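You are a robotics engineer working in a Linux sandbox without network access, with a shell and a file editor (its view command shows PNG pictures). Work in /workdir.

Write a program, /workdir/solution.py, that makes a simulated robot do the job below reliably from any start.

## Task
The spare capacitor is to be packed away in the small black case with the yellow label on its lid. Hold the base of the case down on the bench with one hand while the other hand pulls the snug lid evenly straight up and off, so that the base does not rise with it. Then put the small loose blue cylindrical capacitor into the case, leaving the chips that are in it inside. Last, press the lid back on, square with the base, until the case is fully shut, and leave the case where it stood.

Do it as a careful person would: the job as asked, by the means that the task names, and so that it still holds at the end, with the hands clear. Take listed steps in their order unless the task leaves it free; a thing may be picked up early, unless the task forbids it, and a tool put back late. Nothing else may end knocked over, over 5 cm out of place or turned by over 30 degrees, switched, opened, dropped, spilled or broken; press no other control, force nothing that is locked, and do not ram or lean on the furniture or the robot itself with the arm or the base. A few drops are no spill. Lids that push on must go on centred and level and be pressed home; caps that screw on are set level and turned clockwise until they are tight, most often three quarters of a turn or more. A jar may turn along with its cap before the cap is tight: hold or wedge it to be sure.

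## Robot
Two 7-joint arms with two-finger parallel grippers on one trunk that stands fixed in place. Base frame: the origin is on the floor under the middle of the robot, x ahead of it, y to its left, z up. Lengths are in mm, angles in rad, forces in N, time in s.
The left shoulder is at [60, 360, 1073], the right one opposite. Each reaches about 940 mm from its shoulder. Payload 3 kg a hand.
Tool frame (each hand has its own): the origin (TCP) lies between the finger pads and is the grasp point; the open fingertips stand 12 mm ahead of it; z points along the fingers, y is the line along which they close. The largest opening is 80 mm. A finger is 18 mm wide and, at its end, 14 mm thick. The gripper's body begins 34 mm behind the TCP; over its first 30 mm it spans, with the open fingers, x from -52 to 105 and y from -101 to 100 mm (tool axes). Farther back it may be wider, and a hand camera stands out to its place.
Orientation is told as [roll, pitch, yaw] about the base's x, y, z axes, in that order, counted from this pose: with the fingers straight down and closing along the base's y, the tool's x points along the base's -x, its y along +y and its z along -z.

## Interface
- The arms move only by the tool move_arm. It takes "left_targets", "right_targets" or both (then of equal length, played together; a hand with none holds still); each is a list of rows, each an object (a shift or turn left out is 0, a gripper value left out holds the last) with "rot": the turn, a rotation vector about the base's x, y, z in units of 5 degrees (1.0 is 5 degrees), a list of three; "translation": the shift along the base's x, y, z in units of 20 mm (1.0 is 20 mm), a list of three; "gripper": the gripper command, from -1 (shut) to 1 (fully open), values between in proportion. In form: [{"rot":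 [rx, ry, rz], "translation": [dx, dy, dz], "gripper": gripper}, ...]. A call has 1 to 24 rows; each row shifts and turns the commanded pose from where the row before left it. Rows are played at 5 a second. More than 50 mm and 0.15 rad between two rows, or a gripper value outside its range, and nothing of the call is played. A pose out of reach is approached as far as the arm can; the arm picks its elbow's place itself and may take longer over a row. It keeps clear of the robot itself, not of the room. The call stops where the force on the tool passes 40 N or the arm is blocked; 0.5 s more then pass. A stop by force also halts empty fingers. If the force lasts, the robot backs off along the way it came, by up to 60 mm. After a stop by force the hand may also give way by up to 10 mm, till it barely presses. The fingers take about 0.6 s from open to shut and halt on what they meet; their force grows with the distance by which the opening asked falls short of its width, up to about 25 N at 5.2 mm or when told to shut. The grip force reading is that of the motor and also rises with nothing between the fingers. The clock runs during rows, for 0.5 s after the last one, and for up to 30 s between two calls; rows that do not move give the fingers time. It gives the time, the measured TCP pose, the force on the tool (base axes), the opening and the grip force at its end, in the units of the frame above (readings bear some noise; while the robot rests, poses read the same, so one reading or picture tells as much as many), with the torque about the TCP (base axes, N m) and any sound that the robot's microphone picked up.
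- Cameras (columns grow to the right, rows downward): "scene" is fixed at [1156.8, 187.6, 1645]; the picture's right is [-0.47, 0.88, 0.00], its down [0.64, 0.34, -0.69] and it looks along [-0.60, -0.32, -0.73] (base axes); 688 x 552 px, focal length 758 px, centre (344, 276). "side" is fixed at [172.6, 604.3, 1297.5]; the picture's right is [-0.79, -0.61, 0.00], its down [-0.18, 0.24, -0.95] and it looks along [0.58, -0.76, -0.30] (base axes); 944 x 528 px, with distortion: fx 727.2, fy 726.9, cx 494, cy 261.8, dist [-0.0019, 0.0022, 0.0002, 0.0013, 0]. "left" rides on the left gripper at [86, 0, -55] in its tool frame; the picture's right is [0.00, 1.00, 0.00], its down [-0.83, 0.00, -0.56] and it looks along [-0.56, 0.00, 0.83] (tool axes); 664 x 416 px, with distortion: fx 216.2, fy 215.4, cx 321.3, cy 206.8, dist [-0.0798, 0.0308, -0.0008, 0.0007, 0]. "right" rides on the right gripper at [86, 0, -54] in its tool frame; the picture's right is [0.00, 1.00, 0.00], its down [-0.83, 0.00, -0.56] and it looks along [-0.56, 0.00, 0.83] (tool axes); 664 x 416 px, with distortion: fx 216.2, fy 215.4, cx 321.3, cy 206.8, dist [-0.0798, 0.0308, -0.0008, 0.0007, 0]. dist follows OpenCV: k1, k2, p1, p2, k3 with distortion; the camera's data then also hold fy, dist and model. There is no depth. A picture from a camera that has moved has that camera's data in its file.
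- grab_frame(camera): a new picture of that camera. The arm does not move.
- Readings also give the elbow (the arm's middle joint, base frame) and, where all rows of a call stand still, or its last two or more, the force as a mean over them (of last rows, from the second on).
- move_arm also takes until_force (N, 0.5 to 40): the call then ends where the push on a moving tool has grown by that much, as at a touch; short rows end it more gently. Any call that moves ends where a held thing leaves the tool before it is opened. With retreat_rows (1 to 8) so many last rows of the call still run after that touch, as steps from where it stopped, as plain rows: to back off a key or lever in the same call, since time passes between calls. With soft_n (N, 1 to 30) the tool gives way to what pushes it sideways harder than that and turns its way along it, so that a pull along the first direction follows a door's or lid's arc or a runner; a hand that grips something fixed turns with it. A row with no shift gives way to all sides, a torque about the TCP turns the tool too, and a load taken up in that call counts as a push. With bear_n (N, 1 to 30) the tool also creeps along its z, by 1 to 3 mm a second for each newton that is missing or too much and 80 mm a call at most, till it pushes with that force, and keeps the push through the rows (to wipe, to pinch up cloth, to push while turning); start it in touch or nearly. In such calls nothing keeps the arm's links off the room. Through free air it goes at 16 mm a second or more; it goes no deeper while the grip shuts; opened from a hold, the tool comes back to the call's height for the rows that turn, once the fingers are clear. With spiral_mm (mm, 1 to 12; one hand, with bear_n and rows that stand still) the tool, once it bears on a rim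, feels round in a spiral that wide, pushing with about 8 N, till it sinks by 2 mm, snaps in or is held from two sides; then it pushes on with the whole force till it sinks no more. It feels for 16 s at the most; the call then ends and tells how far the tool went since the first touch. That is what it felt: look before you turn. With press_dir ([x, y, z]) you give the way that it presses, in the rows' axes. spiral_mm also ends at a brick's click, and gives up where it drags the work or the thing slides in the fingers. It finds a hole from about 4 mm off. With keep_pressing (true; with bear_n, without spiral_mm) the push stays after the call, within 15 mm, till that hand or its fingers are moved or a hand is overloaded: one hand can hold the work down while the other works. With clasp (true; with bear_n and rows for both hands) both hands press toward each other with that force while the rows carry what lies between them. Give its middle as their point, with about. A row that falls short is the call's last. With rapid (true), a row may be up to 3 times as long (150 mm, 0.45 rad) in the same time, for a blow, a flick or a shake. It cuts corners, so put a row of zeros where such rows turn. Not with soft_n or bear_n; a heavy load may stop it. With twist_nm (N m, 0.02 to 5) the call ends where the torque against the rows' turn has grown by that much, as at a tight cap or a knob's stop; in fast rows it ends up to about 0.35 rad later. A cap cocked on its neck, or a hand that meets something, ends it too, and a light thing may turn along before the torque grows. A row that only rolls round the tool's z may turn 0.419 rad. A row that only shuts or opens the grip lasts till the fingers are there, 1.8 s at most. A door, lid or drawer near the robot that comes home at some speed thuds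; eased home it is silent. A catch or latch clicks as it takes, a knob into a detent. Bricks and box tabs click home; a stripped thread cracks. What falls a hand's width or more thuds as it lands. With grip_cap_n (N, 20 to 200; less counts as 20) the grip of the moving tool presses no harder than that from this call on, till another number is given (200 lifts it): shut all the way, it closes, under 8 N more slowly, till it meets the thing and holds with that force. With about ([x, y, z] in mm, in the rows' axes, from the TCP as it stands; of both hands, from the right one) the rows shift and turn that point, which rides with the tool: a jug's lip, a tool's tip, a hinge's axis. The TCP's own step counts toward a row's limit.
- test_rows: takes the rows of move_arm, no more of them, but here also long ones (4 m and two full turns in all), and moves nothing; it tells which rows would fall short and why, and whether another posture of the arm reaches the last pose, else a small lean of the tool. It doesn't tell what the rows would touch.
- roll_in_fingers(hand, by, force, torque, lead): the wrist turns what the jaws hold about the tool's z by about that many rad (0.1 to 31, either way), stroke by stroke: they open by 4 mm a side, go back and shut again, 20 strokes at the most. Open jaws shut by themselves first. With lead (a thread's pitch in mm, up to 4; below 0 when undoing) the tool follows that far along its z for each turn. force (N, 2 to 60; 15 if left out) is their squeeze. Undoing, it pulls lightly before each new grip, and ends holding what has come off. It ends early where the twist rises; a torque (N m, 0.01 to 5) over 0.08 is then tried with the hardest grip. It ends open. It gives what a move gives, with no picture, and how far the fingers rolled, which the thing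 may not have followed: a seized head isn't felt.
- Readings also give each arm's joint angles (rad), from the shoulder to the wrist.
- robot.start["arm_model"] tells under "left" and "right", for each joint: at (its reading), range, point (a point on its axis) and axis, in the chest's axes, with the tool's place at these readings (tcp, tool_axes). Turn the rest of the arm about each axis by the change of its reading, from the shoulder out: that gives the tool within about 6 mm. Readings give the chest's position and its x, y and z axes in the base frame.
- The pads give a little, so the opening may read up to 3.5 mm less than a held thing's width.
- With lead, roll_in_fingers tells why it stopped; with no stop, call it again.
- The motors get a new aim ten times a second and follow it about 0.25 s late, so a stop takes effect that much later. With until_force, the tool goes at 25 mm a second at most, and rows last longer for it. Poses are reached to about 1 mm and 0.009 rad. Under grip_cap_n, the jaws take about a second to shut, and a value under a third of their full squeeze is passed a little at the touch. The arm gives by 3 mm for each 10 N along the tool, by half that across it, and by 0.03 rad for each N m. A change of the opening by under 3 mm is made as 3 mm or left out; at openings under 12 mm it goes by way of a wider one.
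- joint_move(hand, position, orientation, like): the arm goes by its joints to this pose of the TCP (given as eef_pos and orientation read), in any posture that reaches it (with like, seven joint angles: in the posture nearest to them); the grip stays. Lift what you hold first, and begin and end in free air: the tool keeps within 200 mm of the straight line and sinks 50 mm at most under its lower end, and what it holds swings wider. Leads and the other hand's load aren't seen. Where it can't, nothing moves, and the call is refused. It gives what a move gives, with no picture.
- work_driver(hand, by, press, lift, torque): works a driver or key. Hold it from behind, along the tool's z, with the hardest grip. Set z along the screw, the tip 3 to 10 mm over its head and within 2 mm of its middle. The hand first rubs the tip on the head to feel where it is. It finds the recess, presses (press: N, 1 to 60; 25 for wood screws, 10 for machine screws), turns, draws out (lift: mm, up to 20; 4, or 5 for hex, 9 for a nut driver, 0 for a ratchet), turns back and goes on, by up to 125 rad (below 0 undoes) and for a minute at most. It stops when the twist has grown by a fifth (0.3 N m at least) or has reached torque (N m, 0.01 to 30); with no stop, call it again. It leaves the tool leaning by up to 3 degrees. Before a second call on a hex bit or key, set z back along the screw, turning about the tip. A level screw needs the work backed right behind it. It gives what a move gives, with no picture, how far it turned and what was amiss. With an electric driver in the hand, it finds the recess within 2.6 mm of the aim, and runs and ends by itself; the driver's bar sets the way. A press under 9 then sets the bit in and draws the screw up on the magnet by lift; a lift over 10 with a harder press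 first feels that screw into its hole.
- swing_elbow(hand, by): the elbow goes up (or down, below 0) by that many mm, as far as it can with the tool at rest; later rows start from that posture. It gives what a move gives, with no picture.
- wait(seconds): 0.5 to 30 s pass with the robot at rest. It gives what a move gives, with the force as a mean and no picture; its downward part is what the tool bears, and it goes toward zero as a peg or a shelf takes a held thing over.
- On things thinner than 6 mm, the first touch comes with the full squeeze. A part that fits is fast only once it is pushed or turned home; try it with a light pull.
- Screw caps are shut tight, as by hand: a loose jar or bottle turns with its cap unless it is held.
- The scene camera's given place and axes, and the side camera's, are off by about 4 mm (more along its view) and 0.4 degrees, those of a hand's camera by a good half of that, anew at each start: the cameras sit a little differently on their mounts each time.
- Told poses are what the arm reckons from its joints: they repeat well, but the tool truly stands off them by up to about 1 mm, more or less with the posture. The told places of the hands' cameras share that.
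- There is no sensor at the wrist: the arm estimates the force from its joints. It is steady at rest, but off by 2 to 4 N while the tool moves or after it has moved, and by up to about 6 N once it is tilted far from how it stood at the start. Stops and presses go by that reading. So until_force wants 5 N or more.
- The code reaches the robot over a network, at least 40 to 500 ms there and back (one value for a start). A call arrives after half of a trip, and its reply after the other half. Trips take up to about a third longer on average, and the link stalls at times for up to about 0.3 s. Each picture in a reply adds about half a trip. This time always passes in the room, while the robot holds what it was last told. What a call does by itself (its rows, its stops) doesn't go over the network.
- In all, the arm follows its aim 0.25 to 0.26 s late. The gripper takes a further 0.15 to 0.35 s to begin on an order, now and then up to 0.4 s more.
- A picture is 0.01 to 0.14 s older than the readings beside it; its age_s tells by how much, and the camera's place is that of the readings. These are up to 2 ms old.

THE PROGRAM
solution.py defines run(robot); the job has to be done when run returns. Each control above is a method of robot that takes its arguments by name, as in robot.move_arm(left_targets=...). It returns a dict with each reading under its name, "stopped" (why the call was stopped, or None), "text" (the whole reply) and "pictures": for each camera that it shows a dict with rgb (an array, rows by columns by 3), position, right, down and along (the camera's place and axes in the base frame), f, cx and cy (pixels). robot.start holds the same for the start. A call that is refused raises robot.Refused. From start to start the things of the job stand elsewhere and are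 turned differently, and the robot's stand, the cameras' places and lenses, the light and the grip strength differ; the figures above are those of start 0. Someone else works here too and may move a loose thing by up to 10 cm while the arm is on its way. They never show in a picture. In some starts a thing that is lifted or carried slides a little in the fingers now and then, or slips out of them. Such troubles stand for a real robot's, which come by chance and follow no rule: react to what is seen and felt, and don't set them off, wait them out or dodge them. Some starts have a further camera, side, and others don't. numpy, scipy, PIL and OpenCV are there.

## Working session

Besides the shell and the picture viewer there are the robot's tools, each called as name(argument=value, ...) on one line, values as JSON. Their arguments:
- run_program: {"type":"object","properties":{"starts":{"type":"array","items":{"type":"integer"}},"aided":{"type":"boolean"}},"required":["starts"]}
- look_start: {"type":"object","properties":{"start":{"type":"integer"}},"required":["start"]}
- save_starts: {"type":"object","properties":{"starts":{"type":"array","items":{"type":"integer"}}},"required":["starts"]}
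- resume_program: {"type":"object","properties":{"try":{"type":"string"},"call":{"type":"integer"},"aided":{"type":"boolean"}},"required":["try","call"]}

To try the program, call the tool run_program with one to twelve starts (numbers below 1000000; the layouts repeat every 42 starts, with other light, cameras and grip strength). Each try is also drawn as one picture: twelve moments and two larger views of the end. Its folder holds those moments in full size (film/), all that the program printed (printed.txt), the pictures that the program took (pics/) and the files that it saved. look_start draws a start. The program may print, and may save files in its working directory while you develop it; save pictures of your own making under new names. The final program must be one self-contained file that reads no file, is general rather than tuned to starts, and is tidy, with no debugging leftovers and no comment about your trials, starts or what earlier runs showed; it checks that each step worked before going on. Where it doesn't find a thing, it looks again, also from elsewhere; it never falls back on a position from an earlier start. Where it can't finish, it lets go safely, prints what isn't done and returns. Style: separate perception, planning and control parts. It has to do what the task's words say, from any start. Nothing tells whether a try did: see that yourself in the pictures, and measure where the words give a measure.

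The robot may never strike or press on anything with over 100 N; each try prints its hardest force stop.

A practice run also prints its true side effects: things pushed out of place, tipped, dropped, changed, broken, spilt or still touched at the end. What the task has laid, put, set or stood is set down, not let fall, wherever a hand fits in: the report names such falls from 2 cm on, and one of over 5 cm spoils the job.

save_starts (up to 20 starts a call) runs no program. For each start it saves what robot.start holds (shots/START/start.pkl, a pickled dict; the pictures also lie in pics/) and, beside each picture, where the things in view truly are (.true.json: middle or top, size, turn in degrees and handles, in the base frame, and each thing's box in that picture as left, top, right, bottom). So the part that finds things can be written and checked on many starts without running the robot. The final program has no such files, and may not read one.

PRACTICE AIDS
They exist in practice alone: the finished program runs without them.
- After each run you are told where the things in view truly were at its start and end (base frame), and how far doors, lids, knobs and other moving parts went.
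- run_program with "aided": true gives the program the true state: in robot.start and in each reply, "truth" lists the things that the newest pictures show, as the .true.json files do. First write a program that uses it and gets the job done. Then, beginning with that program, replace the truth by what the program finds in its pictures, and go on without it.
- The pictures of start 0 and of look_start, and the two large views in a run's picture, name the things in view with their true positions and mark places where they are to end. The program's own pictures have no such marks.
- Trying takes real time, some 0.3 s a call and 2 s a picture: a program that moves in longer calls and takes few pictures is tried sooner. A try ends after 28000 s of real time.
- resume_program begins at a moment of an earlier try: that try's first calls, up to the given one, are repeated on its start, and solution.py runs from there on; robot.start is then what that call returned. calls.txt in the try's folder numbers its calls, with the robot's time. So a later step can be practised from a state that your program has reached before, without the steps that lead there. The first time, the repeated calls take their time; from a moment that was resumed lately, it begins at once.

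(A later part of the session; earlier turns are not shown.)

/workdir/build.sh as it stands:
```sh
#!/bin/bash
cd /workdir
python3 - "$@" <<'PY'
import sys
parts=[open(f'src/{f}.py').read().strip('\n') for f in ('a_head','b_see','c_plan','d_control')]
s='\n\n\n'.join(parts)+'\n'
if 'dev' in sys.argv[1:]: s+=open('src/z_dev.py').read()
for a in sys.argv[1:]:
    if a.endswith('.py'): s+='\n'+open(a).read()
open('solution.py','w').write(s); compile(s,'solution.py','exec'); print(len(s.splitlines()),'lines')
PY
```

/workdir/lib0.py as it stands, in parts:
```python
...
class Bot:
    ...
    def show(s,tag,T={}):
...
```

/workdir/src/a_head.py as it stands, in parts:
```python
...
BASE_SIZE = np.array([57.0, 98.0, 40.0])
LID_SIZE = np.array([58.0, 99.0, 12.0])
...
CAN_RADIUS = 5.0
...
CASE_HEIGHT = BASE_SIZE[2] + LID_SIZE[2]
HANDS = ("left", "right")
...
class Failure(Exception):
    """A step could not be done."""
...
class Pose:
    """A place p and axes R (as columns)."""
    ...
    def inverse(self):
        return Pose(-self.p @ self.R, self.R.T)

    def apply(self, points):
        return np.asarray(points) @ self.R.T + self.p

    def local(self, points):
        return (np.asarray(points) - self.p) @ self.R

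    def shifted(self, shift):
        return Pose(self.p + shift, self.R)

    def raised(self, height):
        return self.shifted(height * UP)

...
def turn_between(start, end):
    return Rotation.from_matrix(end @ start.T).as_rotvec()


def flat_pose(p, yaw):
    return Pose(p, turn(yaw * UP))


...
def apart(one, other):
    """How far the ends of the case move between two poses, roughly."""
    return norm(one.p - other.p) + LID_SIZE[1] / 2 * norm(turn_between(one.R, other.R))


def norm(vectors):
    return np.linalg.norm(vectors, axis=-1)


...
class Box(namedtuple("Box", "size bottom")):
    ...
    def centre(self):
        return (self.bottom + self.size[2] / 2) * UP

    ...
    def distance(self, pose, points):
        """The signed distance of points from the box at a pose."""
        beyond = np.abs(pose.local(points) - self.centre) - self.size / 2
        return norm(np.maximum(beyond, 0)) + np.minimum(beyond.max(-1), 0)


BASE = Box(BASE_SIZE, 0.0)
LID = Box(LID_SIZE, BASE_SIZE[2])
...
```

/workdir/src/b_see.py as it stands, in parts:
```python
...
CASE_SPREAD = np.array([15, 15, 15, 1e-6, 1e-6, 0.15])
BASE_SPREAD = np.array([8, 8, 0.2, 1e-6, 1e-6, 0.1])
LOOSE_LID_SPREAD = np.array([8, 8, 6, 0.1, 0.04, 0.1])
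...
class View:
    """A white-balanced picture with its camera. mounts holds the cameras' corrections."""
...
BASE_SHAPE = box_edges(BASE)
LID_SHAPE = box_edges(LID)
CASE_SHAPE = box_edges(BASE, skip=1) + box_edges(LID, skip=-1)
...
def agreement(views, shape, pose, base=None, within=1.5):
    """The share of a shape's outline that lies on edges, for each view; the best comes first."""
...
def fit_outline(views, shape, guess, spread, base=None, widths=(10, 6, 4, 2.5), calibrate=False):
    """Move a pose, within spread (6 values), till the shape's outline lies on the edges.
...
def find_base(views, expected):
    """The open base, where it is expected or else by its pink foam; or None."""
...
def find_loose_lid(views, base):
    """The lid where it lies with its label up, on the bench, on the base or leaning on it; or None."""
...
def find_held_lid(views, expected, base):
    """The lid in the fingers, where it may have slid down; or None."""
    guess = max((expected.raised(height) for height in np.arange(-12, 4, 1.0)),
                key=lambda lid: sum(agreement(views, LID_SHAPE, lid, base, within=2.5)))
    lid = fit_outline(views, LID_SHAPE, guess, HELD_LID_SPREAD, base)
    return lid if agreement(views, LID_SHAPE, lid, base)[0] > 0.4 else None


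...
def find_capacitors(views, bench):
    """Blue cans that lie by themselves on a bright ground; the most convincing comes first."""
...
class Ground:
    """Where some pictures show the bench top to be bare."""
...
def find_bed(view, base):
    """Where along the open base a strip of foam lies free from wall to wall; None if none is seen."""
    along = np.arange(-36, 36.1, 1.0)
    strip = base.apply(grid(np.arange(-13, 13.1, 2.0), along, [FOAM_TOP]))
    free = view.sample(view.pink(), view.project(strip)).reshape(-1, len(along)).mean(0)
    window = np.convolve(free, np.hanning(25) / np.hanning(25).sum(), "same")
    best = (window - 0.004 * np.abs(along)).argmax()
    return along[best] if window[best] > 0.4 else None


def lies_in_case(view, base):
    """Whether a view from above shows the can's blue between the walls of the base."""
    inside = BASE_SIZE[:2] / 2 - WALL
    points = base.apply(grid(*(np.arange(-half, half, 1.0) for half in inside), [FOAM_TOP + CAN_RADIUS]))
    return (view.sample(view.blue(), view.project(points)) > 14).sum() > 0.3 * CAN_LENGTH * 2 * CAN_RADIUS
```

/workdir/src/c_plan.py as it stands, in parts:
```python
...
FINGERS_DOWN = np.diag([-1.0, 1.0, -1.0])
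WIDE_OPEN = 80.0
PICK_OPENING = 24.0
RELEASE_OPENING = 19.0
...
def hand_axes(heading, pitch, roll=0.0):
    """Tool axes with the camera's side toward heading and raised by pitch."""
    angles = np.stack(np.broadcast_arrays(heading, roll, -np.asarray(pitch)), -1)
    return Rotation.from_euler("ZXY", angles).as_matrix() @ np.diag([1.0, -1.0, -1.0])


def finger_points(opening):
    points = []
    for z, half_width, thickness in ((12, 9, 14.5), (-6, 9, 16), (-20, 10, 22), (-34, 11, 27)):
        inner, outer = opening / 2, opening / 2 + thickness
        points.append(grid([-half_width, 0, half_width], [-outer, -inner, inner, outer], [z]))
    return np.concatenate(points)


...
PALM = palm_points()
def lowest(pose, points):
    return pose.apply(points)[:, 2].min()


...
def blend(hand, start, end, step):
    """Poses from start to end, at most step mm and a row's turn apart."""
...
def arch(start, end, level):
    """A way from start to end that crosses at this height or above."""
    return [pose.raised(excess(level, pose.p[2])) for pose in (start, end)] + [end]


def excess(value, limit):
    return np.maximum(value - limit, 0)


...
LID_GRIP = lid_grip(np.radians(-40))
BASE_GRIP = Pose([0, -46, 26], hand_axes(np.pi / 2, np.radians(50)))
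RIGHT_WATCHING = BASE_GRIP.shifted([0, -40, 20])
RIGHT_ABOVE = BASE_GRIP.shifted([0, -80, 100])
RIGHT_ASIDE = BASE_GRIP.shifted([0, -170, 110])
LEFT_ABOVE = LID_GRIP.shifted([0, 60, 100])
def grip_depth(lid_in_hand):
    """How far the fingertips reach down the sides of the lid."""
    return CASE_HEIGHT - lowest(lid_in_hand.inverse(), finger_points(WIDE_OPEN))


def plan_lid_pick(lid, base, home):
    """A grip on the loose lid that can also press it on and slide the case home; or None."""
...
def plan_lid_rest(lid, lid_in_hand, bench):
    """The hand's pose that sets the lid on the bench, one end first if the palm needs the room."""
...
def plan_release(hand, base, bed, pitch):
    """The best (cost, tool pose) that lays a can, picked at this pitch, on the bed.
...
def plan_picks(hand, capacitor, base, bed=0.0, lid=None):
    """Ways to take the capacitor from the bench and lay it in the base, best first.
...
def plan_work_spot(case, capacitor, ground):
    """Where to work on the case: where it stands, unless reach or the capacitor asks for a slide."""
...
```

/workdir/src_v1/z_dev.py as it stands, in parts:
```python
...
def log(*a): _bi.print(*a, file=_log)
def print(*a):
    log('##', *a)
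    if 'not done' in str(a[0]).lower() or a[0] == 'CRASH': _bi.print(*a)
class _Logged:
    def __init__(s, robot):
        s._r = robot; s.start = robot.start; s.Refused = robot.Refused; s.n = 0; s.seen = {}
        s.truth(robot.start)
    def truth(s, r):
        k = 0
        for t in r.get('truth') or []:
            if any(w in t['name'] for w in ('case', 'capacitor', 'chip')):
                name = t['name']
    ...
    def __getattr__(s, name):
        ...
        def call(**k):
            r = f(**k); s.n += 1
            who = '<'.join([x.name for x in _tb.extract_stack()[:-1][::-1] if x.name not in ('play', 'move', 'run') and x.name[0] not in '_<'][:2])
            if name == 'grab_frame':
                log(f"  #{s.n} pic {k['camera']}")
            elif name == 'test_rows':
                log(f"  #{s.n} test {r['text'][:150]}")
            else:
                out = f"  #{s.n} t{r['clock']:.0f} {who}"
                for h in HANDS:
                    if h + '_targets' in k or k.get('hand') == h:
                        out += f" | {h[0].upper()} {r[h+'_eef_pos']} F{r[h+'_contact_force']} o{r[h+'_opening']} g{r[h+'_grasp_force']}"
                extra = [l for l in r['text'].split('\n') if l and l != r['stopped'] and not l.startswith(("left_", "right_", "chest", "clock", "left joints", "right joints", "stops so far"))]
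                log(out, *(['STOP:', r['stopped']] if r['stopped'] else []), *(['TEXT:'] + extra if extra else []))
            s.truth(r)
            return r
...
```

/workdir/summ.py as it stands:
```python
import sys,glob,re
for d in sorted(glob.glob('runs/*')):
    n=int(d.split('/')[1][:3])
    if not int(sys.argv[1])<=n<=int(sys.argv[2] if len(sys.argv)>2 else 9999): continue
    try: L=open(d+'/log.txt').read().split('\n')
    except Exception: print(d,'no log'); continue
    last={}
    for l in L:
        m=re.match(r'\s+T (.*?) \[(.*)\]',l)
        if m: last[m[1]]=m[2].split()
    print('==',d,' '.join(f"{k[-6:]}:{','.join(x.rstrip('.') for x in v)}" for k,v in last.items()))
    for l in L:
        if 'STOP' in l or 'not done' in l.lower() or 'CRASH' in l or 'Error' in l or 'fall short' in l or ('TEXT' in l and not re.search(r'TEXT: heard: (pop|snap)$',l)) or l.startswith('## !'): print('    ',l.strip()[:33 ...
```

```bash
cd /workdir; cat > src/d_control.py <<'EOF'
# =============================================================================
# Control
# =============================================================================

LIGHT_TOUCH, TOUCH = 5.0, 8.0
HOLD_DOWN = 14.0
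HARDEST_PRESS = 28.0
LID_CLEAR = 14.0
FIRM_DEPTH = 8.0
PARKING_GAP = 175.0
CARRY_HEIGHT = BASE_SIZE[2] + 7.0
CROSSING_HEIGHT = 115.0
PRESS_OFFSETS = ([0, 0, 0], [0, 2.5, 0], [0, -2.5, 0], [2, 0, 0], [-2, 0, 0])


class Arms:
    """The robot's moves, readings and pictures."""

    def __init__(self, robot):
        self.robot = robot
        self.reading = robot.start
        self.cameras = list(robot.start["pictures"])
        self.mounts = {}
        self.sounds = ""

    def pose(self, hand):
        axes = Rotation.from_euler("xyz", self.reading[hand + "_orientation"]).as_matrix() @ FINGERS_DOWN
        return Pose(self.reading[hand + "_eef_pos"], axes)

    def support(self, hand):
        """The upward force on a hand."""
        return self.reading[hand + "_contact_force"][2]

    def opening(self, hand):
        return self.reading[hand + "_opening"]

    def loaded(self, hand):
        return self.opening(hand) > 2 and self.reading[hand + "_grasp_force"] > 8

    def holds(self, hand, width):
        return self.loaded(hand) and -4.5 < self.opening(hand) - width < 2.5

    def look(self, *cameras):
        """New views from the given cameras, or from all."""
        return [View(camera, self.robot.grab_frame(camera=camera)["pictures"][camera], self.mounts)
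                for camera in cameras or self.cameras]

    def waypoints(self, hand, path, step):
        poses = [self.pose(hand)]
        for goal in path:
            poses += blend(hand, poses[-1], goal, step)
        return poses

    @staticmethod
    def rows(poses):
        return [{"translation": ((end.p - start.p) / 20).tolist(),
                 "rot": (np.degrees(turn_between(start.R, end.R)) / 5).tolist()}
                for start, end in zip(poses, poses[1:])]

    def reaches(self, hand, path):
        poses = self.waypoints(hand, path, 45.0)
        some = [poses[i] for i in np.linspace(0, len(poses) - 1, min(len(poses), 25)).round().astype(int)]
        return "fall short" not in self.robot.test_rows(**{hand + "_targets": self.rows(some)})["text"]

    def play(self, rows, touch=None):
        """Play rows for one hand or both; False if they were stopped."""
        count = max(map(len, rows.values()))
        options = {"until_force": touch} if touch else {}
        for first in range(0, count, 24):
            targets = {hand + "_targets": (some + [{}] * (count - len(some)))[first:first + 24]
                       for hand, some in rows.items()}
            self.reading = self.robot.move_arm(**targets, **options)
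            self.sounds += " ".join(line for line in self.reading["text"].splitlines() if line.startswith("heard"))
            if self.reading["stopped"]:
                return False
        return True

    def move(self, step, touch=None, **paths):
        """Lead hands through lists of poses, step mm a row; False if they were stopped."""
        return self.play({hand: self.rows(self.waypoints(hand, path, step)) + [{}]
                          for hand, path in paths.items()}, touch)

    def travel(self, step=40.0, touch=None, **paths):
        """A move through free air."""
        if not self.move(step, touch, **paths):
            raise Failure("a move was cut short: %s" % self.reading["stopped"])

    def settle(self, hand, goal, touch=TOUCH):
        """Ease a hand to a pose near by, till it is there or touches; returns the distance left."""
        for _ in range(3):
            free = self.move(10.0, touch, **{hand: blend(hand, self.pose(hand), goal, 1.5)[-5:]})
            here = self.pose(hand)
            if not free or (norm(here.p - goal.p) < 0.9 and norm(turn_between(here.R, goal.R)) < 0.008):
                break
        return norm(here.p - goal.p)

    def lift(self, hand, height, step=10.0, touch=None):
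        """Raise a hand's aim, or lower it, whatever the hand bears on."""
        return self.move(step, touch, **{hand: [self.pose(hand).raised(height)]})

    def grip(self, hand, opening):
        self.play({hand: [{"gripper": opening / 40 - 1}]})


def persist(step, tries):
    """Do a step, beginning it anew whenever one of its checks fails."""
    for _ in range(tries - 1):
        try:
            return step()
        except Failure as failure:
            print("Trying again: %s." % failure)
    return step()


class Job:
    """The steps of the job. Each checks its result and can be begun anew."""

    def __init__(self, robot):
        self.arms = Arms(robot)
        self.home = None
        self.base = None
        self.bed = 0.0
        self.lid = None
        self.lid_in_hand = None
        self.capacitor = None
        self.ground = None
        self.blocked = []
        self.presses = 0

    @property
    def bench(self):
        return self.base.p[2]

    # ---- Getting about and looking ----

    def way(self, hand, goal):
        """A way to a pose that passes over the things on the bench."""
        if self.base is None:
            return [goal]
        return arch(self.arms.pose(hand), goal, self.bench + CROSSING_HEIGHT)

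    def hop(self, **goals):
        self.arms.travel(**{hand: self.way(hand, goal) for hand, goal in goals.items()})

    def search(self, name, find, stands):
        """What find sees in new pictures, taken with the hands at each of the stands if need be."""
        for stand in [None] + stands:
            if stand:
                self.hop(**stand)
            views = self.arms.look()
            found = find(views)
            if found:
                return found, views
        raise Failure("the %s is not to be seen" % name)

    def withdraw(self, hand):
        """Open a hand that may be round the case, and take it up and away."""
        arms = self.arms
        if arms.opening(hand) < WIDE_OPEN - 5:
            arms.grip(hand, WIDE_OPEN)
        if self.base and arms.pose(hand).p[2] < self.bench + CROSSING_HEIGHT - 10:
            outward = self.base.R[:, 1] * (1 if hand == "left" else -1)
            near = arms.pose(hand).shifted(15 * outward).raised(20)
            arms.travel(20.0, **{hand: [near, near.shifted(45 * outward).raised(80)]})

    def watch_base(self):
        """Bring the right hand's camera over the open base, and find the base in its picture."""
        arms = self.arms
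        if apart(arms.pose("right"), self.base @ RIGHT_WATCHING) > 12:
            self.hop(right=self.base @ RIGHT_ABOVE)
            arms.travel(25.0, right=[self.base @ RIGHT_WATCHING])
        stands = [{"right": self.base @ pose} for pose in (RIGHT_ABOVE, RIGHT_ASIDE)]
        base, views = self.search("base", lambda views: find_base(views, self.base), stands)
        moved = apart(base, self.base) > 20
        if moved:
            self.home = base @ self.base.inverse() @ self.home
        self.base = base
        if moved:
            raise Failure("the base has been moved")
        return next(view for view in views if view.camera == "right")

    # ---- Opening the case ----

    def grip_case(self):
        """Find the shut case and close the left hand on its lid."""
        arms = self.arms
        for hand in HANDS:
            self.withdraw(hand)
        high = max(arms.pose(hand).p[2] for hand in HANDS) + 20
        stands = [{"left": Pose([x, y + 220, high], FINGERS_DOWN), "right": Pose([x, y - 220, high], FINGERS_DOWN)}
                  for x, y in ((620, 60), (620, -120), (560, 240))]
        self.base, views = self.search("case", find_case, stands)

        self.hop(left=self.base @ LEFT_ABOVE, right=self.base @ RIGHT_ABOVE.shifted([-30, -20, 0]))
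        near = arms.look()
        views = self.confirm_case(views, near, CASE_SPREAD)
        self.ground = Ground(views, self.bench)
        self.capacitor = next(iter(find_capacitors(near, self.bench)), None)

        arms.grip("left", PICK_OPENING)
        arms.travel(left=[self.base @ LID_GRIP.raised(28)], right=[self.base @ RIGHT_WATCHING.shifted([-15, -25, 15])])
        if arms.settle("left", self.base @ LID_GRIP.raised(19)) > 3 or arms.lift("left", -16, 1.5, LIGHT_TOUCH):
            raise Failure("the lid was not felt where it was seen")
        top = lowest(arms.pose("left"), finger_points(PICK_OPENING))
        self.base = self.base.raised(top - CASE_HEIGHT - self.bench)
        arms.lift("left", 8)
        arms.grip("left", WIDE_OPEN)
        self.confirm_case(views, arms.look(*HANDS), CASE_SPREAD * [1, 1, 0.02, 1, 1, 1])

        if arms.settle("left", self.base @ LID_GRIP) > 2.5:
            raise Failure("the left hand did not get round the lid")
        arms.grip("left", 0)
        if not arms.holds("left", LID_SIZE[0]):
            raise Failure("the left hand did not get hold of the lid")
        self.lid_in_hand = arms.pose("left").inverse() @ self.base

    def confirm_case(self, views, fresh, spread):
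        """Refine the case's pose with fresh views, which must show it where the earlier ones did."""
        seen = fit_outline(fresh, CASE_SHAPE, self.base, CASE_SPREAD)
        if apart(seen, self.base) > 12 or agreement(fresh, CASE_SHAPE, seen)[0] < 0.5:
            raise Failure("the case is no longer where it was")
        self.base = fit_outline(views + fresh, CASE_SHAPE, self.base, spread, calibrate=True)
        return views + fresh

    def slide_case(self, hand, spot):
        """Slide the case along the bench with a hand that holds it."""
        spot = spot.raised(self.bench - spot.p[2])
        if apart(spot, self.base) > 1.5:
            start = self.arms.pose(hand)
            self.arms.settle(hand, spot @ self.base.inverse() @ start, touch=2 * TOUCH)
            moved = self.arms.pose(hand) @ start.inverse() @ self.base
            self.base = flat_pose([*moved.p[:2], self.bench], moved.yaw)

    def hold_base(self):
        arms = self.arms
        arms.travel(25.0, right=[self.base @ BASE_GRIP.shifted([0, -35, 10])])
        if arms.settle("right", self.base @ BASE_GRIP) > 2.5:
            raise Failure("the right hand did not get round the base")
        arms.grip("right", 0)
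        if not arms.holds("right", BASE_SIZE[0]):
            raise Failure("the right hand did not get hold of the base")

    def release_base(self):
        self.arms.grip("right", WIDE_OPEN)
        self.arms.travel(20.0, right=[self.base @ RIGHT_WATCHING])

    def pull_lid(self):
        """Pull the lid straight up, always pressing the base down harder than the lid pulls."""
        arms = self.arms
        idle = {hand: arms.support(hand) for hand in HANDS}
        start = arms.pose("left")
        arms.sounds = ""
        sunk, off = 0.0, False
        for _ in range(8):
            pull = idle["left"] - arms.support("left")
            while arms.support("right") - idle["right"] < max(HOLD_DOWN, pull + 8) and sunk < 15:
                arms.lift("right", -2.5)
                sunk += 2.5
            arms.lift("left", 2.0, step=1.0)
            off = "pop" in arms.sounds or (arms.pose("left").p[2] > start.p[2] + 5 and arms.loaded("left"))
            if off or not arms.loaded("left"):
                break
        if off:
            arms.move(5.0, left=[start.raised(LID_CLEAR)])
        else:
            arms.grip("left", WIDE_OPEN)
        arms.lift("right", sunk)
        if not off:
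            raise Failure("the lid did not come off")

    def open_case(self):
        self.grip_case()
        self.home = self.home or self.base
        self.slide_case("left", plan_work_spot(self.base, self.capacitor, self.ground))
        self.hold_base()
        self.pull_lid()
        self.release_base()

    # ---- The lid off the case ----

    @property
    def lid_held(self):
        return self.arms.holds("left", LID_SIZE[0])

    def carry_lid(self, *places):
        """Carry the lid through these poses of its own."""
        self.arms.travel(20.0, left=[place @ self.lid_in_hand.inverse() for place in places])

    def check_lid(self):
        """See how the lid sits in the fingers now; True if they have it firmly."""
        if not self.lid_held:
            raise Failure("the lid has slipped out of the fingers")
        hand = self.arms.pose("left")
        lid = find_held_lid(self.arms.look(), hand @ self.lid_in_hand, self.base)
        if lid is None:
            self.set_lid_down()
            raise Failure("the lid is not seen in the fingers")
        self.lid_in_hand = hand.inverse() @ lid
        return grip_depth(self.lid_in_hand) > FIRM_DEPTH

    def set_lid_down(self):
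        """Lower the lid onto what is under it and let go."""
        arms = self.arms
        self.lid = arms.pose("left") @ self.lid_in_hand
        over_base = norm(self.base.local(self.lid.p)[:2]) < LID_SIZE[1]
        rest = plan_lid_rest(self.lid, self.lid_in_hand, self.bench + BASE_SIZE[2] * over_base)
        arms.settle("left", rest, LIGHT_TOUCH)
        arms.grip("left", WIDE_OPEN)
        self.lid = rest @ self.lid_in_hand
        self.withdraw("left")

    def find_lid(self):
        """Find the lid where it was set down or has fallen."""
        self.withdraw("left")
        stands = [{"left": self.base @ LEFT_ABOVE.shifted([x, y, 0]), "right": self.base @ RIGHT_ASIDE}
                  for x, y in ((0, 120), (-60, 20), (-30, 240))]
        self.lid, _ = self.search("lid", lambda views: find_loose_lid(views, self.base), stands)

    def take_lid(self):
        """Pick up the loose lid, and raise it level with room to pass over the base."""
        arms = self.arms
        self.find_lid()
        grip = plan_lid_pick(self.lid, self.base, self.home)
        if grip is None:
            raise Failure("the left hand cannot get at the lid")
        self.hop(right=self.base @ RIGHT_ASIDE)
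        self.hop(left=(self.lid @ grip).raised(60))
        for height in (24, 0):
            views = arms.look()
            seen = fit_outline(views, LID_SHAPE, self.lid, LOOSE_LID_SPREAD, self.base)
            if apart(seen, self.lid) > 15 or agreement(views, LID_SHAPE, seen, self.base)[0] < 0.5:
                raise Failure("the lid is no longer where it was")
            self.lid = seen
            if arms.settle("left", (self.lid @ grip).raised(height), LIGHT_TOUCH) > 3:
                raise Failure("the left hand did not get round the lid")
        arms.grip("left", 0)
        if not self.lid_held:
            raise Failure("the left hand did not get hold of the lid")
        self.lid_in_hand = arms.pose("left").inverse() @ self.lid
        height = self.bench + BASE_SIZE[2] + LID_CLEAR - lowest(self.lid, LID.corners)
        lifted, self.lid = self.lid.raised(height), None
        self.carry_lid(lifted, flat_pose([*lifted.p[:2], self.bench + LID_CLEAR], self.base.yaw))

    def clear_lid(self):
        """Get the lid, and the left hand with it, out of the right hand's way."""
        beyond = PARKING_GAP + (max(self.base.local(self.capacitor.centre)[1], 0) if self.capacitor else 0)
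        if not self.lid_held and self.lid is None:
            self.find_lid()
        if not self.lid_held and BASE.distance(self.base, self.lid.apply(LID.corners)).min() < 50:
            self.take_lid()
        if self.lid_held:
            place = self.base.local((self.arms.pose("left") @ self.lid_in_hand).p)
            if place[1] < beyond - 15:
                past = Pose([0, max(place[1], LID_SIZE[1] + 15), place[2]])
                self.carry_lid(self.base @ past, self.base @ Pose([0, beyond, -20]))
                if not self.check_lid():
                    self.set_lid_down()
        if not self.lid_held:
            self.hop(left=self.base @ LEFT_ABOVE.shifted([0, beyond, 0]))

    # ---- The capacitor ----

    def locate_capacitor(self):
        stands = [{"right": Pose(self.base.p + [x, y, 150], hand_axes(heading, 0.0))}
                  for x, y, heading in ((-90, -150, np.pi), (-90, -380, np.pi), (-110, -20, np.pi), (-60, -200, 0))]
        found, _ = self.search("capacitor", lambda views: find_capacitors(views, self.bench), stands)
        self.capacitor = found[0]

    def sight_capacitor(self, hand, within):
        """Look at the capacitor from the hand that is to take it."""
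        expected = self.capacitor
        found = find_capacitors(self.arms.look(hand), self.bench)
        seen = min(found, key=lambda can: norm(can.centre - expected.centre), default=None)
        moved = norm(seen.centre - expected.centre) if seen else np.inf
        self.capacitor = seen if moved < 130 else None
        if moved > within:
            raise Failure("the capacitor is no longer where it was")

    def picks(self, hand):
        """The ways to take the capacitor, without those like one that ran into something."""
        return [pick for pick in plan_picks(hand, self.capacitor, self.base, self.bed, self.lid)
                if all(apart(pick.pose, pose) > 12 for pose in self.blocked)]

    def choose_pick(self):
        """A way to take the capacitor. If the right hand has none, slide the base, or use the left."""
        picks = self.picks("right")
        if not picks:
            spot = plan_work_spot(self.base, self.capacitor, self.ground)
            if plan_picks("right", self.capacitor, spot):
                self.watch_base()
                self.hold_base()
                self.slide_case("right", spot)
                self.release_base()
                picks = self.picks("right")
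        if not picks and self.picks("left"):
            if self.lid_held:
                self.set_lid_down()
            self.hop(right=self.base @ RIGHT_ASIDE)
            picks = self.picks("left")
        for pick in picks[:40:4]:
            if self.arms.reaches(pick.hand, [pick.pose.raised(40), pick.pose]):
                return pick
        raise Failure("no hand can get at the capacitor")

    def take_capacitor(self):
        arms = self.arms
        pick = self.choose_pick()
        hand = pick.hand
        self.hop(**{hand: pick.pose.raised(90)})
        arms.grip(hand, PICK_OPENING)
        for within, height in ((15, 42), (6, 14), (4, 0)):
            self.sight_capacitor(hand, within)
            pick = min(self.picks(hand), default=None,
                       key=lambda other: other.cost + 20 * norm(turn_between(other.pose.R, pick.pose.R)))
            if pick is None or (height < 40 and norm(turn_between(arms.pose(hand).R, pick.pose.R)) > 0.4):
                raise Failure("the capacitor has to be taken another way")
            if arms.settle(hand, pick.pose.raised(height), TOUCH if height else LIGHT_TOUCH) > 4:
                self.blocked.append(pick.pose)
                raise Failure("the hand met something above the capacitor")
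        arms.grip(hand, 0)
        if not arms.holds(hand, 2 * CAN_RADIUS):
            arms.grip(hand, PICK_OPENING)
            raise Failure("the hand did not get hold of the capacitor")
        return pick

    def lay_capacitor(self, pick):
        """Carry the capacitor low to the base, and lay it there with room for its leads."""
        arms, hand, can = self.arms, pick.hand, self.capacitor
        self.capacitor = None
        _, release = plan_release(hand, self.base, self.bed, pick.pitch)
        leads = can.leads * np.sign(flat_pose(can.centre, can.yaw).R[:, 0] @ pick.pose.R[:, 0])
        across = self.base.R[:, 0]
        release = release.shifted(-5 * leads * np.sign(release.R[:, 0] @ across) * across)
        lifted = pick.pose.raised(CARRY_HEIGHT)
        arms.travel(12.0, **{hand: [lifted]})
        arms.travel(20.0, **{hand: [release.raised(lifted.p[2] - release.p[2])]})
        if not arms.holds(hand, 2 * CAN_RADIUS):
            raise Failure("the capacitor has slipped out of the fingers")
        arms.settle(hand, release, LIGHT_TOUCH)
        arms.grip(hand, RELEASE_OPENING)
        arms.travel(10.0, **{hand: [release.raised(30)]})

    def capacitor_packed(self):
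        """Look into the base: whether the capacitor is there, and where there is room for it."""
        persist(self.clear_lid, 4)
        view = self.watch_base()
        self.bed = find_bed(view, self.base)
        return lies_in_case(view, self.base)

    def pack_capacitor(self):
        for hand in HANDS:
            if self.arms.holds(hand, 2 * CAN_RADIUS):
                self.let_go(hand)
        if self.capacitor is None:
            if self.capacitor_packed():
                return
            self.locate_capacitor()
        persist(self.clear_lid, 4)
        self.lay_capacitor(self.take_capacitor())
        if not self.capacitor_packed():
            raise Failure("the capacitor is not in the case")

    # ---- Shutting the case ----

    def bring_lid(self, regrip):
        """Bring the lid over the base. With regrip, set it down first if it has slid in the fingers."""
        if not self.lid_held:
            self.take_lid()
        arms = self.arms
        place = self.base.local((arms.pose("left") @ self.lid_in_hand).p)
        if place[1] > LID_SIZE[1] + 15:
            self.carry_lid(self.base @ Pose([0, LID_SIZE[1] + 15, LID_CLEAR]))
            if not self.check_lid() and regrip:
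                self.set_lid_down()
                raise Failure("the lid has slid in the fingers")
            self.carry_lid(self.base @ Pose([0, LID_SIZE[1] + 15, LID_CLEAR]))
        room = self.lid_in_hand.local(PALM)[:, 1].min() - RIGHT_WATCHING.apply(PALM)[:, 1].max()
        if room > 15:
            self.watch_base()
        else:
            self.hop(right=self.base @ RIGHT_ASIDE)
        self.carry_lid(self.base.raised(LID_CLEAR))
        self.check_lid()

    def press_lid(self):
        """Set the lid square on the base and press till it snaps."""
        arms = self.arms
        offset = PRESS_OFFSETS[self.presses % len(PRESS_OFFSETS)]
        self.presses += 1
        shut = self.base @ Pose(offset) @ self.lid_in_hand.inverse()
        arms.sounds = ""
        arms.settle("left", shut.raised(4))
        idle, sunk = arms.support("left"), 0.0
        while "snap" not in arms.sounds and arms.support("left") - idle < HARDEST_PRESS and sunk < 27:
            arms.lift("left", -3.0, step=1.5)
            sunk += 3.0
        arms.lift("left", excess(sunk, 4))
        if "snap" not in arms.sounds:
            arms.lift("left", LID_CLEAR)
            raise Failure("the lid did not snap shut")

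    def shut_case(self):
        self.regrips = getattr(self, "regrips", 0) + 1
        self.bring_lid(regrip=self.regrips <= 3)
        self.press_lid()

    def leave_case(self):
        """Slide the case back to where it stood, take the hands away and look it over."""
        if not self.lid_held:
            self.grip_case()
        self.arms.travel(right=[self.base @ RIGHT_ABOVE])
        self.slide_case("left", self.home)
        self.withdraw("left")
        views = self.arms.look()
        case = fit_outline(views, CASE_SHAPE, self.base, BASE_SPREAD)
        if apart(case, self.home) > 8 or agreement(views, CASE_SHAPE, case)[0] < 0.6:
            raise Failure("the shut case is not seen where it stood")

    def let_go(self, hand):
        """Lower what a hand holds till it rests, open the hand and raise it."""
        arms = self.arms
        if arms.loaded(hand):
            arms.lift(hand, -70, 2.0, LIGHT_TOUCH)
            arms.grip(hand, min(arms.opening(hand) + 14, WIDE_OPEN))
        if self.base:
            arms.lift(hand, excess(self.bench + CROSSING_HEIGHT, arms.pose(hand).p[2]), 15.0)


def run(robot):
    job = Job(robot)
    steps = [("taking the lid off", job.open_case, 4),
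             ("getting the lid out of the way", job.capacitor_packed, 3),
             ("putting the capacitor into the case", job.pack_capacitor, 8),
             ("pressing the lid back on", job.shut_case, 8),
             ("leaving the case where it stood", job.leave_case, 3)]
    for index, (_, step, tries) in enumerate(steps):
        try:
            persist(step, tries)
        except (Failure, robot.Refused) as failure:
            for hand in HANDS:
                job.let_go(hand)
            print("Not done: %s (%s)." % ("; ".join(name for name, _, _ in steps[index:]), failure))
            return
    print("The capacitor is in the case, and the case is shut where it stood.")
EOF
python3 - <<'EOF'
p='/workdir/src/b_see.py'; s=open(p).read()
s=s.replace('''free from wall to wall; None if none is seen."""''','''most free from wall to wall."""''').replace('''    best = (window - 0.004 * np.abs(along)).argmax()
    return along[best] if window[best] > 0.4 else None
''','''    return along[(window - 0.004 * np.abs(along)).argmax()]
''')
open(p,'w').write(s)
p='/workdir/src/z_dev.py'; s=open(p).read()
s=s.replace("class _Logged:",'''def _watch(name, show):
    f = globals()[name]
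    def g(*a, **k):
        r = f(*a, **k)
        try: log('   ~', name, show(r, *a, **k))
        except Exception as e: log('   ~', name, r, e)
        return r
    globals()[name] = g
def _ps(p): return f"{p.p} rot {np.degrees(turn_between(np.eye(3), p.R))}"
def _ag(*a): return np.array(agreement(*a))
_watch('find_base', lambda r, v, e: f"{_ps(r)} {_ag(v, BASE_SHAPE, r)}")
_watch('find_case', lambda r, v: f"{_ps(r)} {_ag(v, CASE_SHAPE, r)}")
_watch('find_loose_lid', lambda r, v, b: f"{_ps(Pose(r.apply([0,0,46]), r.R))} {_ag(v, LID_SHAPE, r, b)}")
_watch('find_held_lid', lambda r, v, e, b: f"{_ps(Pose(r.apply([0,0,46]), r.R))} change {r.p - e.p} {_ag(v, LID_SHAPE, r, b)}")
_watch('find_capacitors', lambda r, v, b: [(c.centre[:2], round(np.degrees(c.yaw)), c.leads) for c in r])
_watch('find_bed', lambda r, *a: r)
_watch('lies_in_case', lambda r, *a: r)
_watch('grip_depth', lambda r, *a: round(r, 1))
_confirm = Job.confirm_case
def confirm_case(s, views, fresh, spread):
    b = s.base; r = _confirm(s, views, fresh, spread); log('   ~ confirm', b.p, '->', _ps(s.base), _ag(fresh, CASE_SHAPE, s.base)); return r
Job.confirm_case = confirm_case
class _Logged:''').replace("if 'not done' in str(a[0]).lower() or a[0] == 'CRASH': _bi.print(*a)","_bi.print(*a)")
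s=s.replace("""                log(f"  #{s.n} pic {k['camera']}")""","                pass")
open(p,'w').write(s)
EOF
sed -i "s/l.startswith('## !')/l.startswith('## Try')/" summ.py; ./build.sh dev
```

```text
1474 lines
```

run_program(starts=[8,9], aided=true)

```text
start 8: the program ran to its end; ended at 232 s after 177 calls; force stops 0; side effects: none; picture: runs/010_start8/film.png
truly, at the start (base frame, mm): black chip case middle [829.0, 99.0, 870.0], turned 0.0 degrees; spare capacitor middle [786.0, -96.0, 855.0], turned -100.0 degrees
truly, at the end (base frame, mm): black chip case middle [812.0, 99.0, 870.0], turned 0.0 degrees; spare capacitor middle [911.0, 65.0, 865.0], turned -126.0 degrees; spare chip middle [812.0, 78.0, 880.0], turned 5.0 degrees; spare chip middle [812.0, 120.0, 880.0], turned -4.0 degrees; iron cord middle [1076.0, 146.0, 856.0]; flux brush middle [1098.0, 48.0, 854.0], turned 2.0 degrees; lacquer brush middle [1098.0, 28.0, 854.0], turned 2.0 degrees; chip case lid middle [814.0, 269.0, 856.0], turned 0.0 degrees; new relay middle [1036.0, -153.0, 863.0], turned -96.0 degrees; small solder reel middle [1145.0, -15.0, 866.0], turned -90.0 degrees; new relay middle [1056.0, -155.0, 863.0], turned -96.0 degrees; control board middle [1065.0, -131.0, 869.0], turned -96.0 degrees; old relay middle [1044.0, -254.0, 861.0], turned 15.0 degrees; cover flap middle [1122.0, -142.0, 880.0], turned to -0.0 degrees (shut 0.0, open 110.0); old relay middle [1066.0, -252.0, 861.0], turned -135.0 degrees; pliers middle [1013.0, 341.0, 858.0], turned -70.0 degrees
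truly, parts that move: cover flap turns from 0 (shut) to 110 (open) degrees: -0 at the start, -0 to -0 on the way, -0 at the end; preheater dial turns from 0 (shut) to 240 (open) degrees: 0 at the start, 0 to 0 on the way, 0 at the end; preheater power key slides from 0 (shut) to 2 (open) mm: -0 at the start, -0 to -0 on the way, -0 at the end; heat dial turns from 0 (shut) to 270 (open) degrees: 108 at the start, 108 to 108 on the way, 108 at the end
Trying again: a move was cut short: stopped in row 22 (right hand): the held thing left the tool; the commanded pose is now the measured one.
Trying again: the capacitor is no longer where it was.
Trying again: the capacitor is no longer where it was.
Trying again: the capacitor is no longer where it was.
Trying again: the capacitor is no longer where it was.
Trying again: the capacitor is no longer where it was.
Trying again: the capacitor is no longer where it was.
Not done: putting the capacitor into the case; pressing the lid back on; leaving the case where it stood (the capacitor is no longer where it was).

start 9: the program ran to its end; ended at 232 s after 185 calls; force stops 0; side effects: none; picture: runs/010_start9/film.png
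truly, at the start (base frame, mm): black chip case middle [778.0, 49.0, 870.0], turned 0.0 degrees; spare capacitor middle [764.0, -240.0, 855.0], turned -32.0 degrees; chip case lid middle [779.0, 49.0, 896.0], turned 0.0 degrees
truly, at the end (base frame, mm): black chip case middle [779.0, 49.0, 870.0], turned 0.0 degrees; chip case lid middle [779.0, 49.0, 896.0], turned 0.0 degrees; new relay middle [986.0, -203.0, 863.0], turned -96.0 degrees; new relay middle [1006.0, -205.0, 863.0], turned -96.0 degrees; iron cord middle [1026.0, 96.0, 856.0]; control board middle [1015.0, -181.0, 869.0], turned -96.0 degrees; pliers middle [963.0, 292.0, 858.0], turned -70.0 degrees; lacquer brush middle [1048.0, -22.0, 854.0], turned 2.0 degrees; flux brush middle [1048.0, -2.0, 854.0], turned 2.0 degrees; cover flap middle [1072.0, -191.0, 880.0], turned to -0.0 degrees (shut 0.0, open 110.0); old relay middle [994.0, -303.0, 861.0], turned 15.0 degrees; small solder reel middle [1095.0, -65.0, 866.0], turned -90.0 degrees; old relay middle [1016.0, -301.0, 861.0], turned -135.0 degrees; silicone work mat middle [1068.0, -262.0, 857.0], turned -90.0 degrees; preheater power key middle [970.0, 400.0, 876.0], slid to -0.0 (shut 0.0, open 2.0); tip tinner tin middle [1130.0, -132.0, 871.0], turned -70.0 degrees
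truly, parts that move: cover flap turns from 0 (shut) to 110 (open) degrees: -0 at the start, -0 to -0 on the way, -0 at the end; preheater dial turns from 0 (shut) to 240 (open) degrees: 0 at the start, 0 to 0 on the way, 0 at the end; preheater power key slides from 0 (shut) to 2 (open) mm: -0 at the start, -0 to -0 on the way, -0 at the end
Trying again: the capacitor is no longer where it was.
Trying again: a move was cut short: stopped in row 3 (right hand): the held thing left the tool; the commanded pose is now the measured one.
Trying again: a move was cut short: stopped in row 8 (right hand): the held thing left the tool; the commanded pose is now the measured one.
Trying again: a move was cut short: stopped in row 14 (right hand): the held thing left the tool; the commanded pose is now the measured one.
The capacitor is in the case, and the case is shut where it stood.
```

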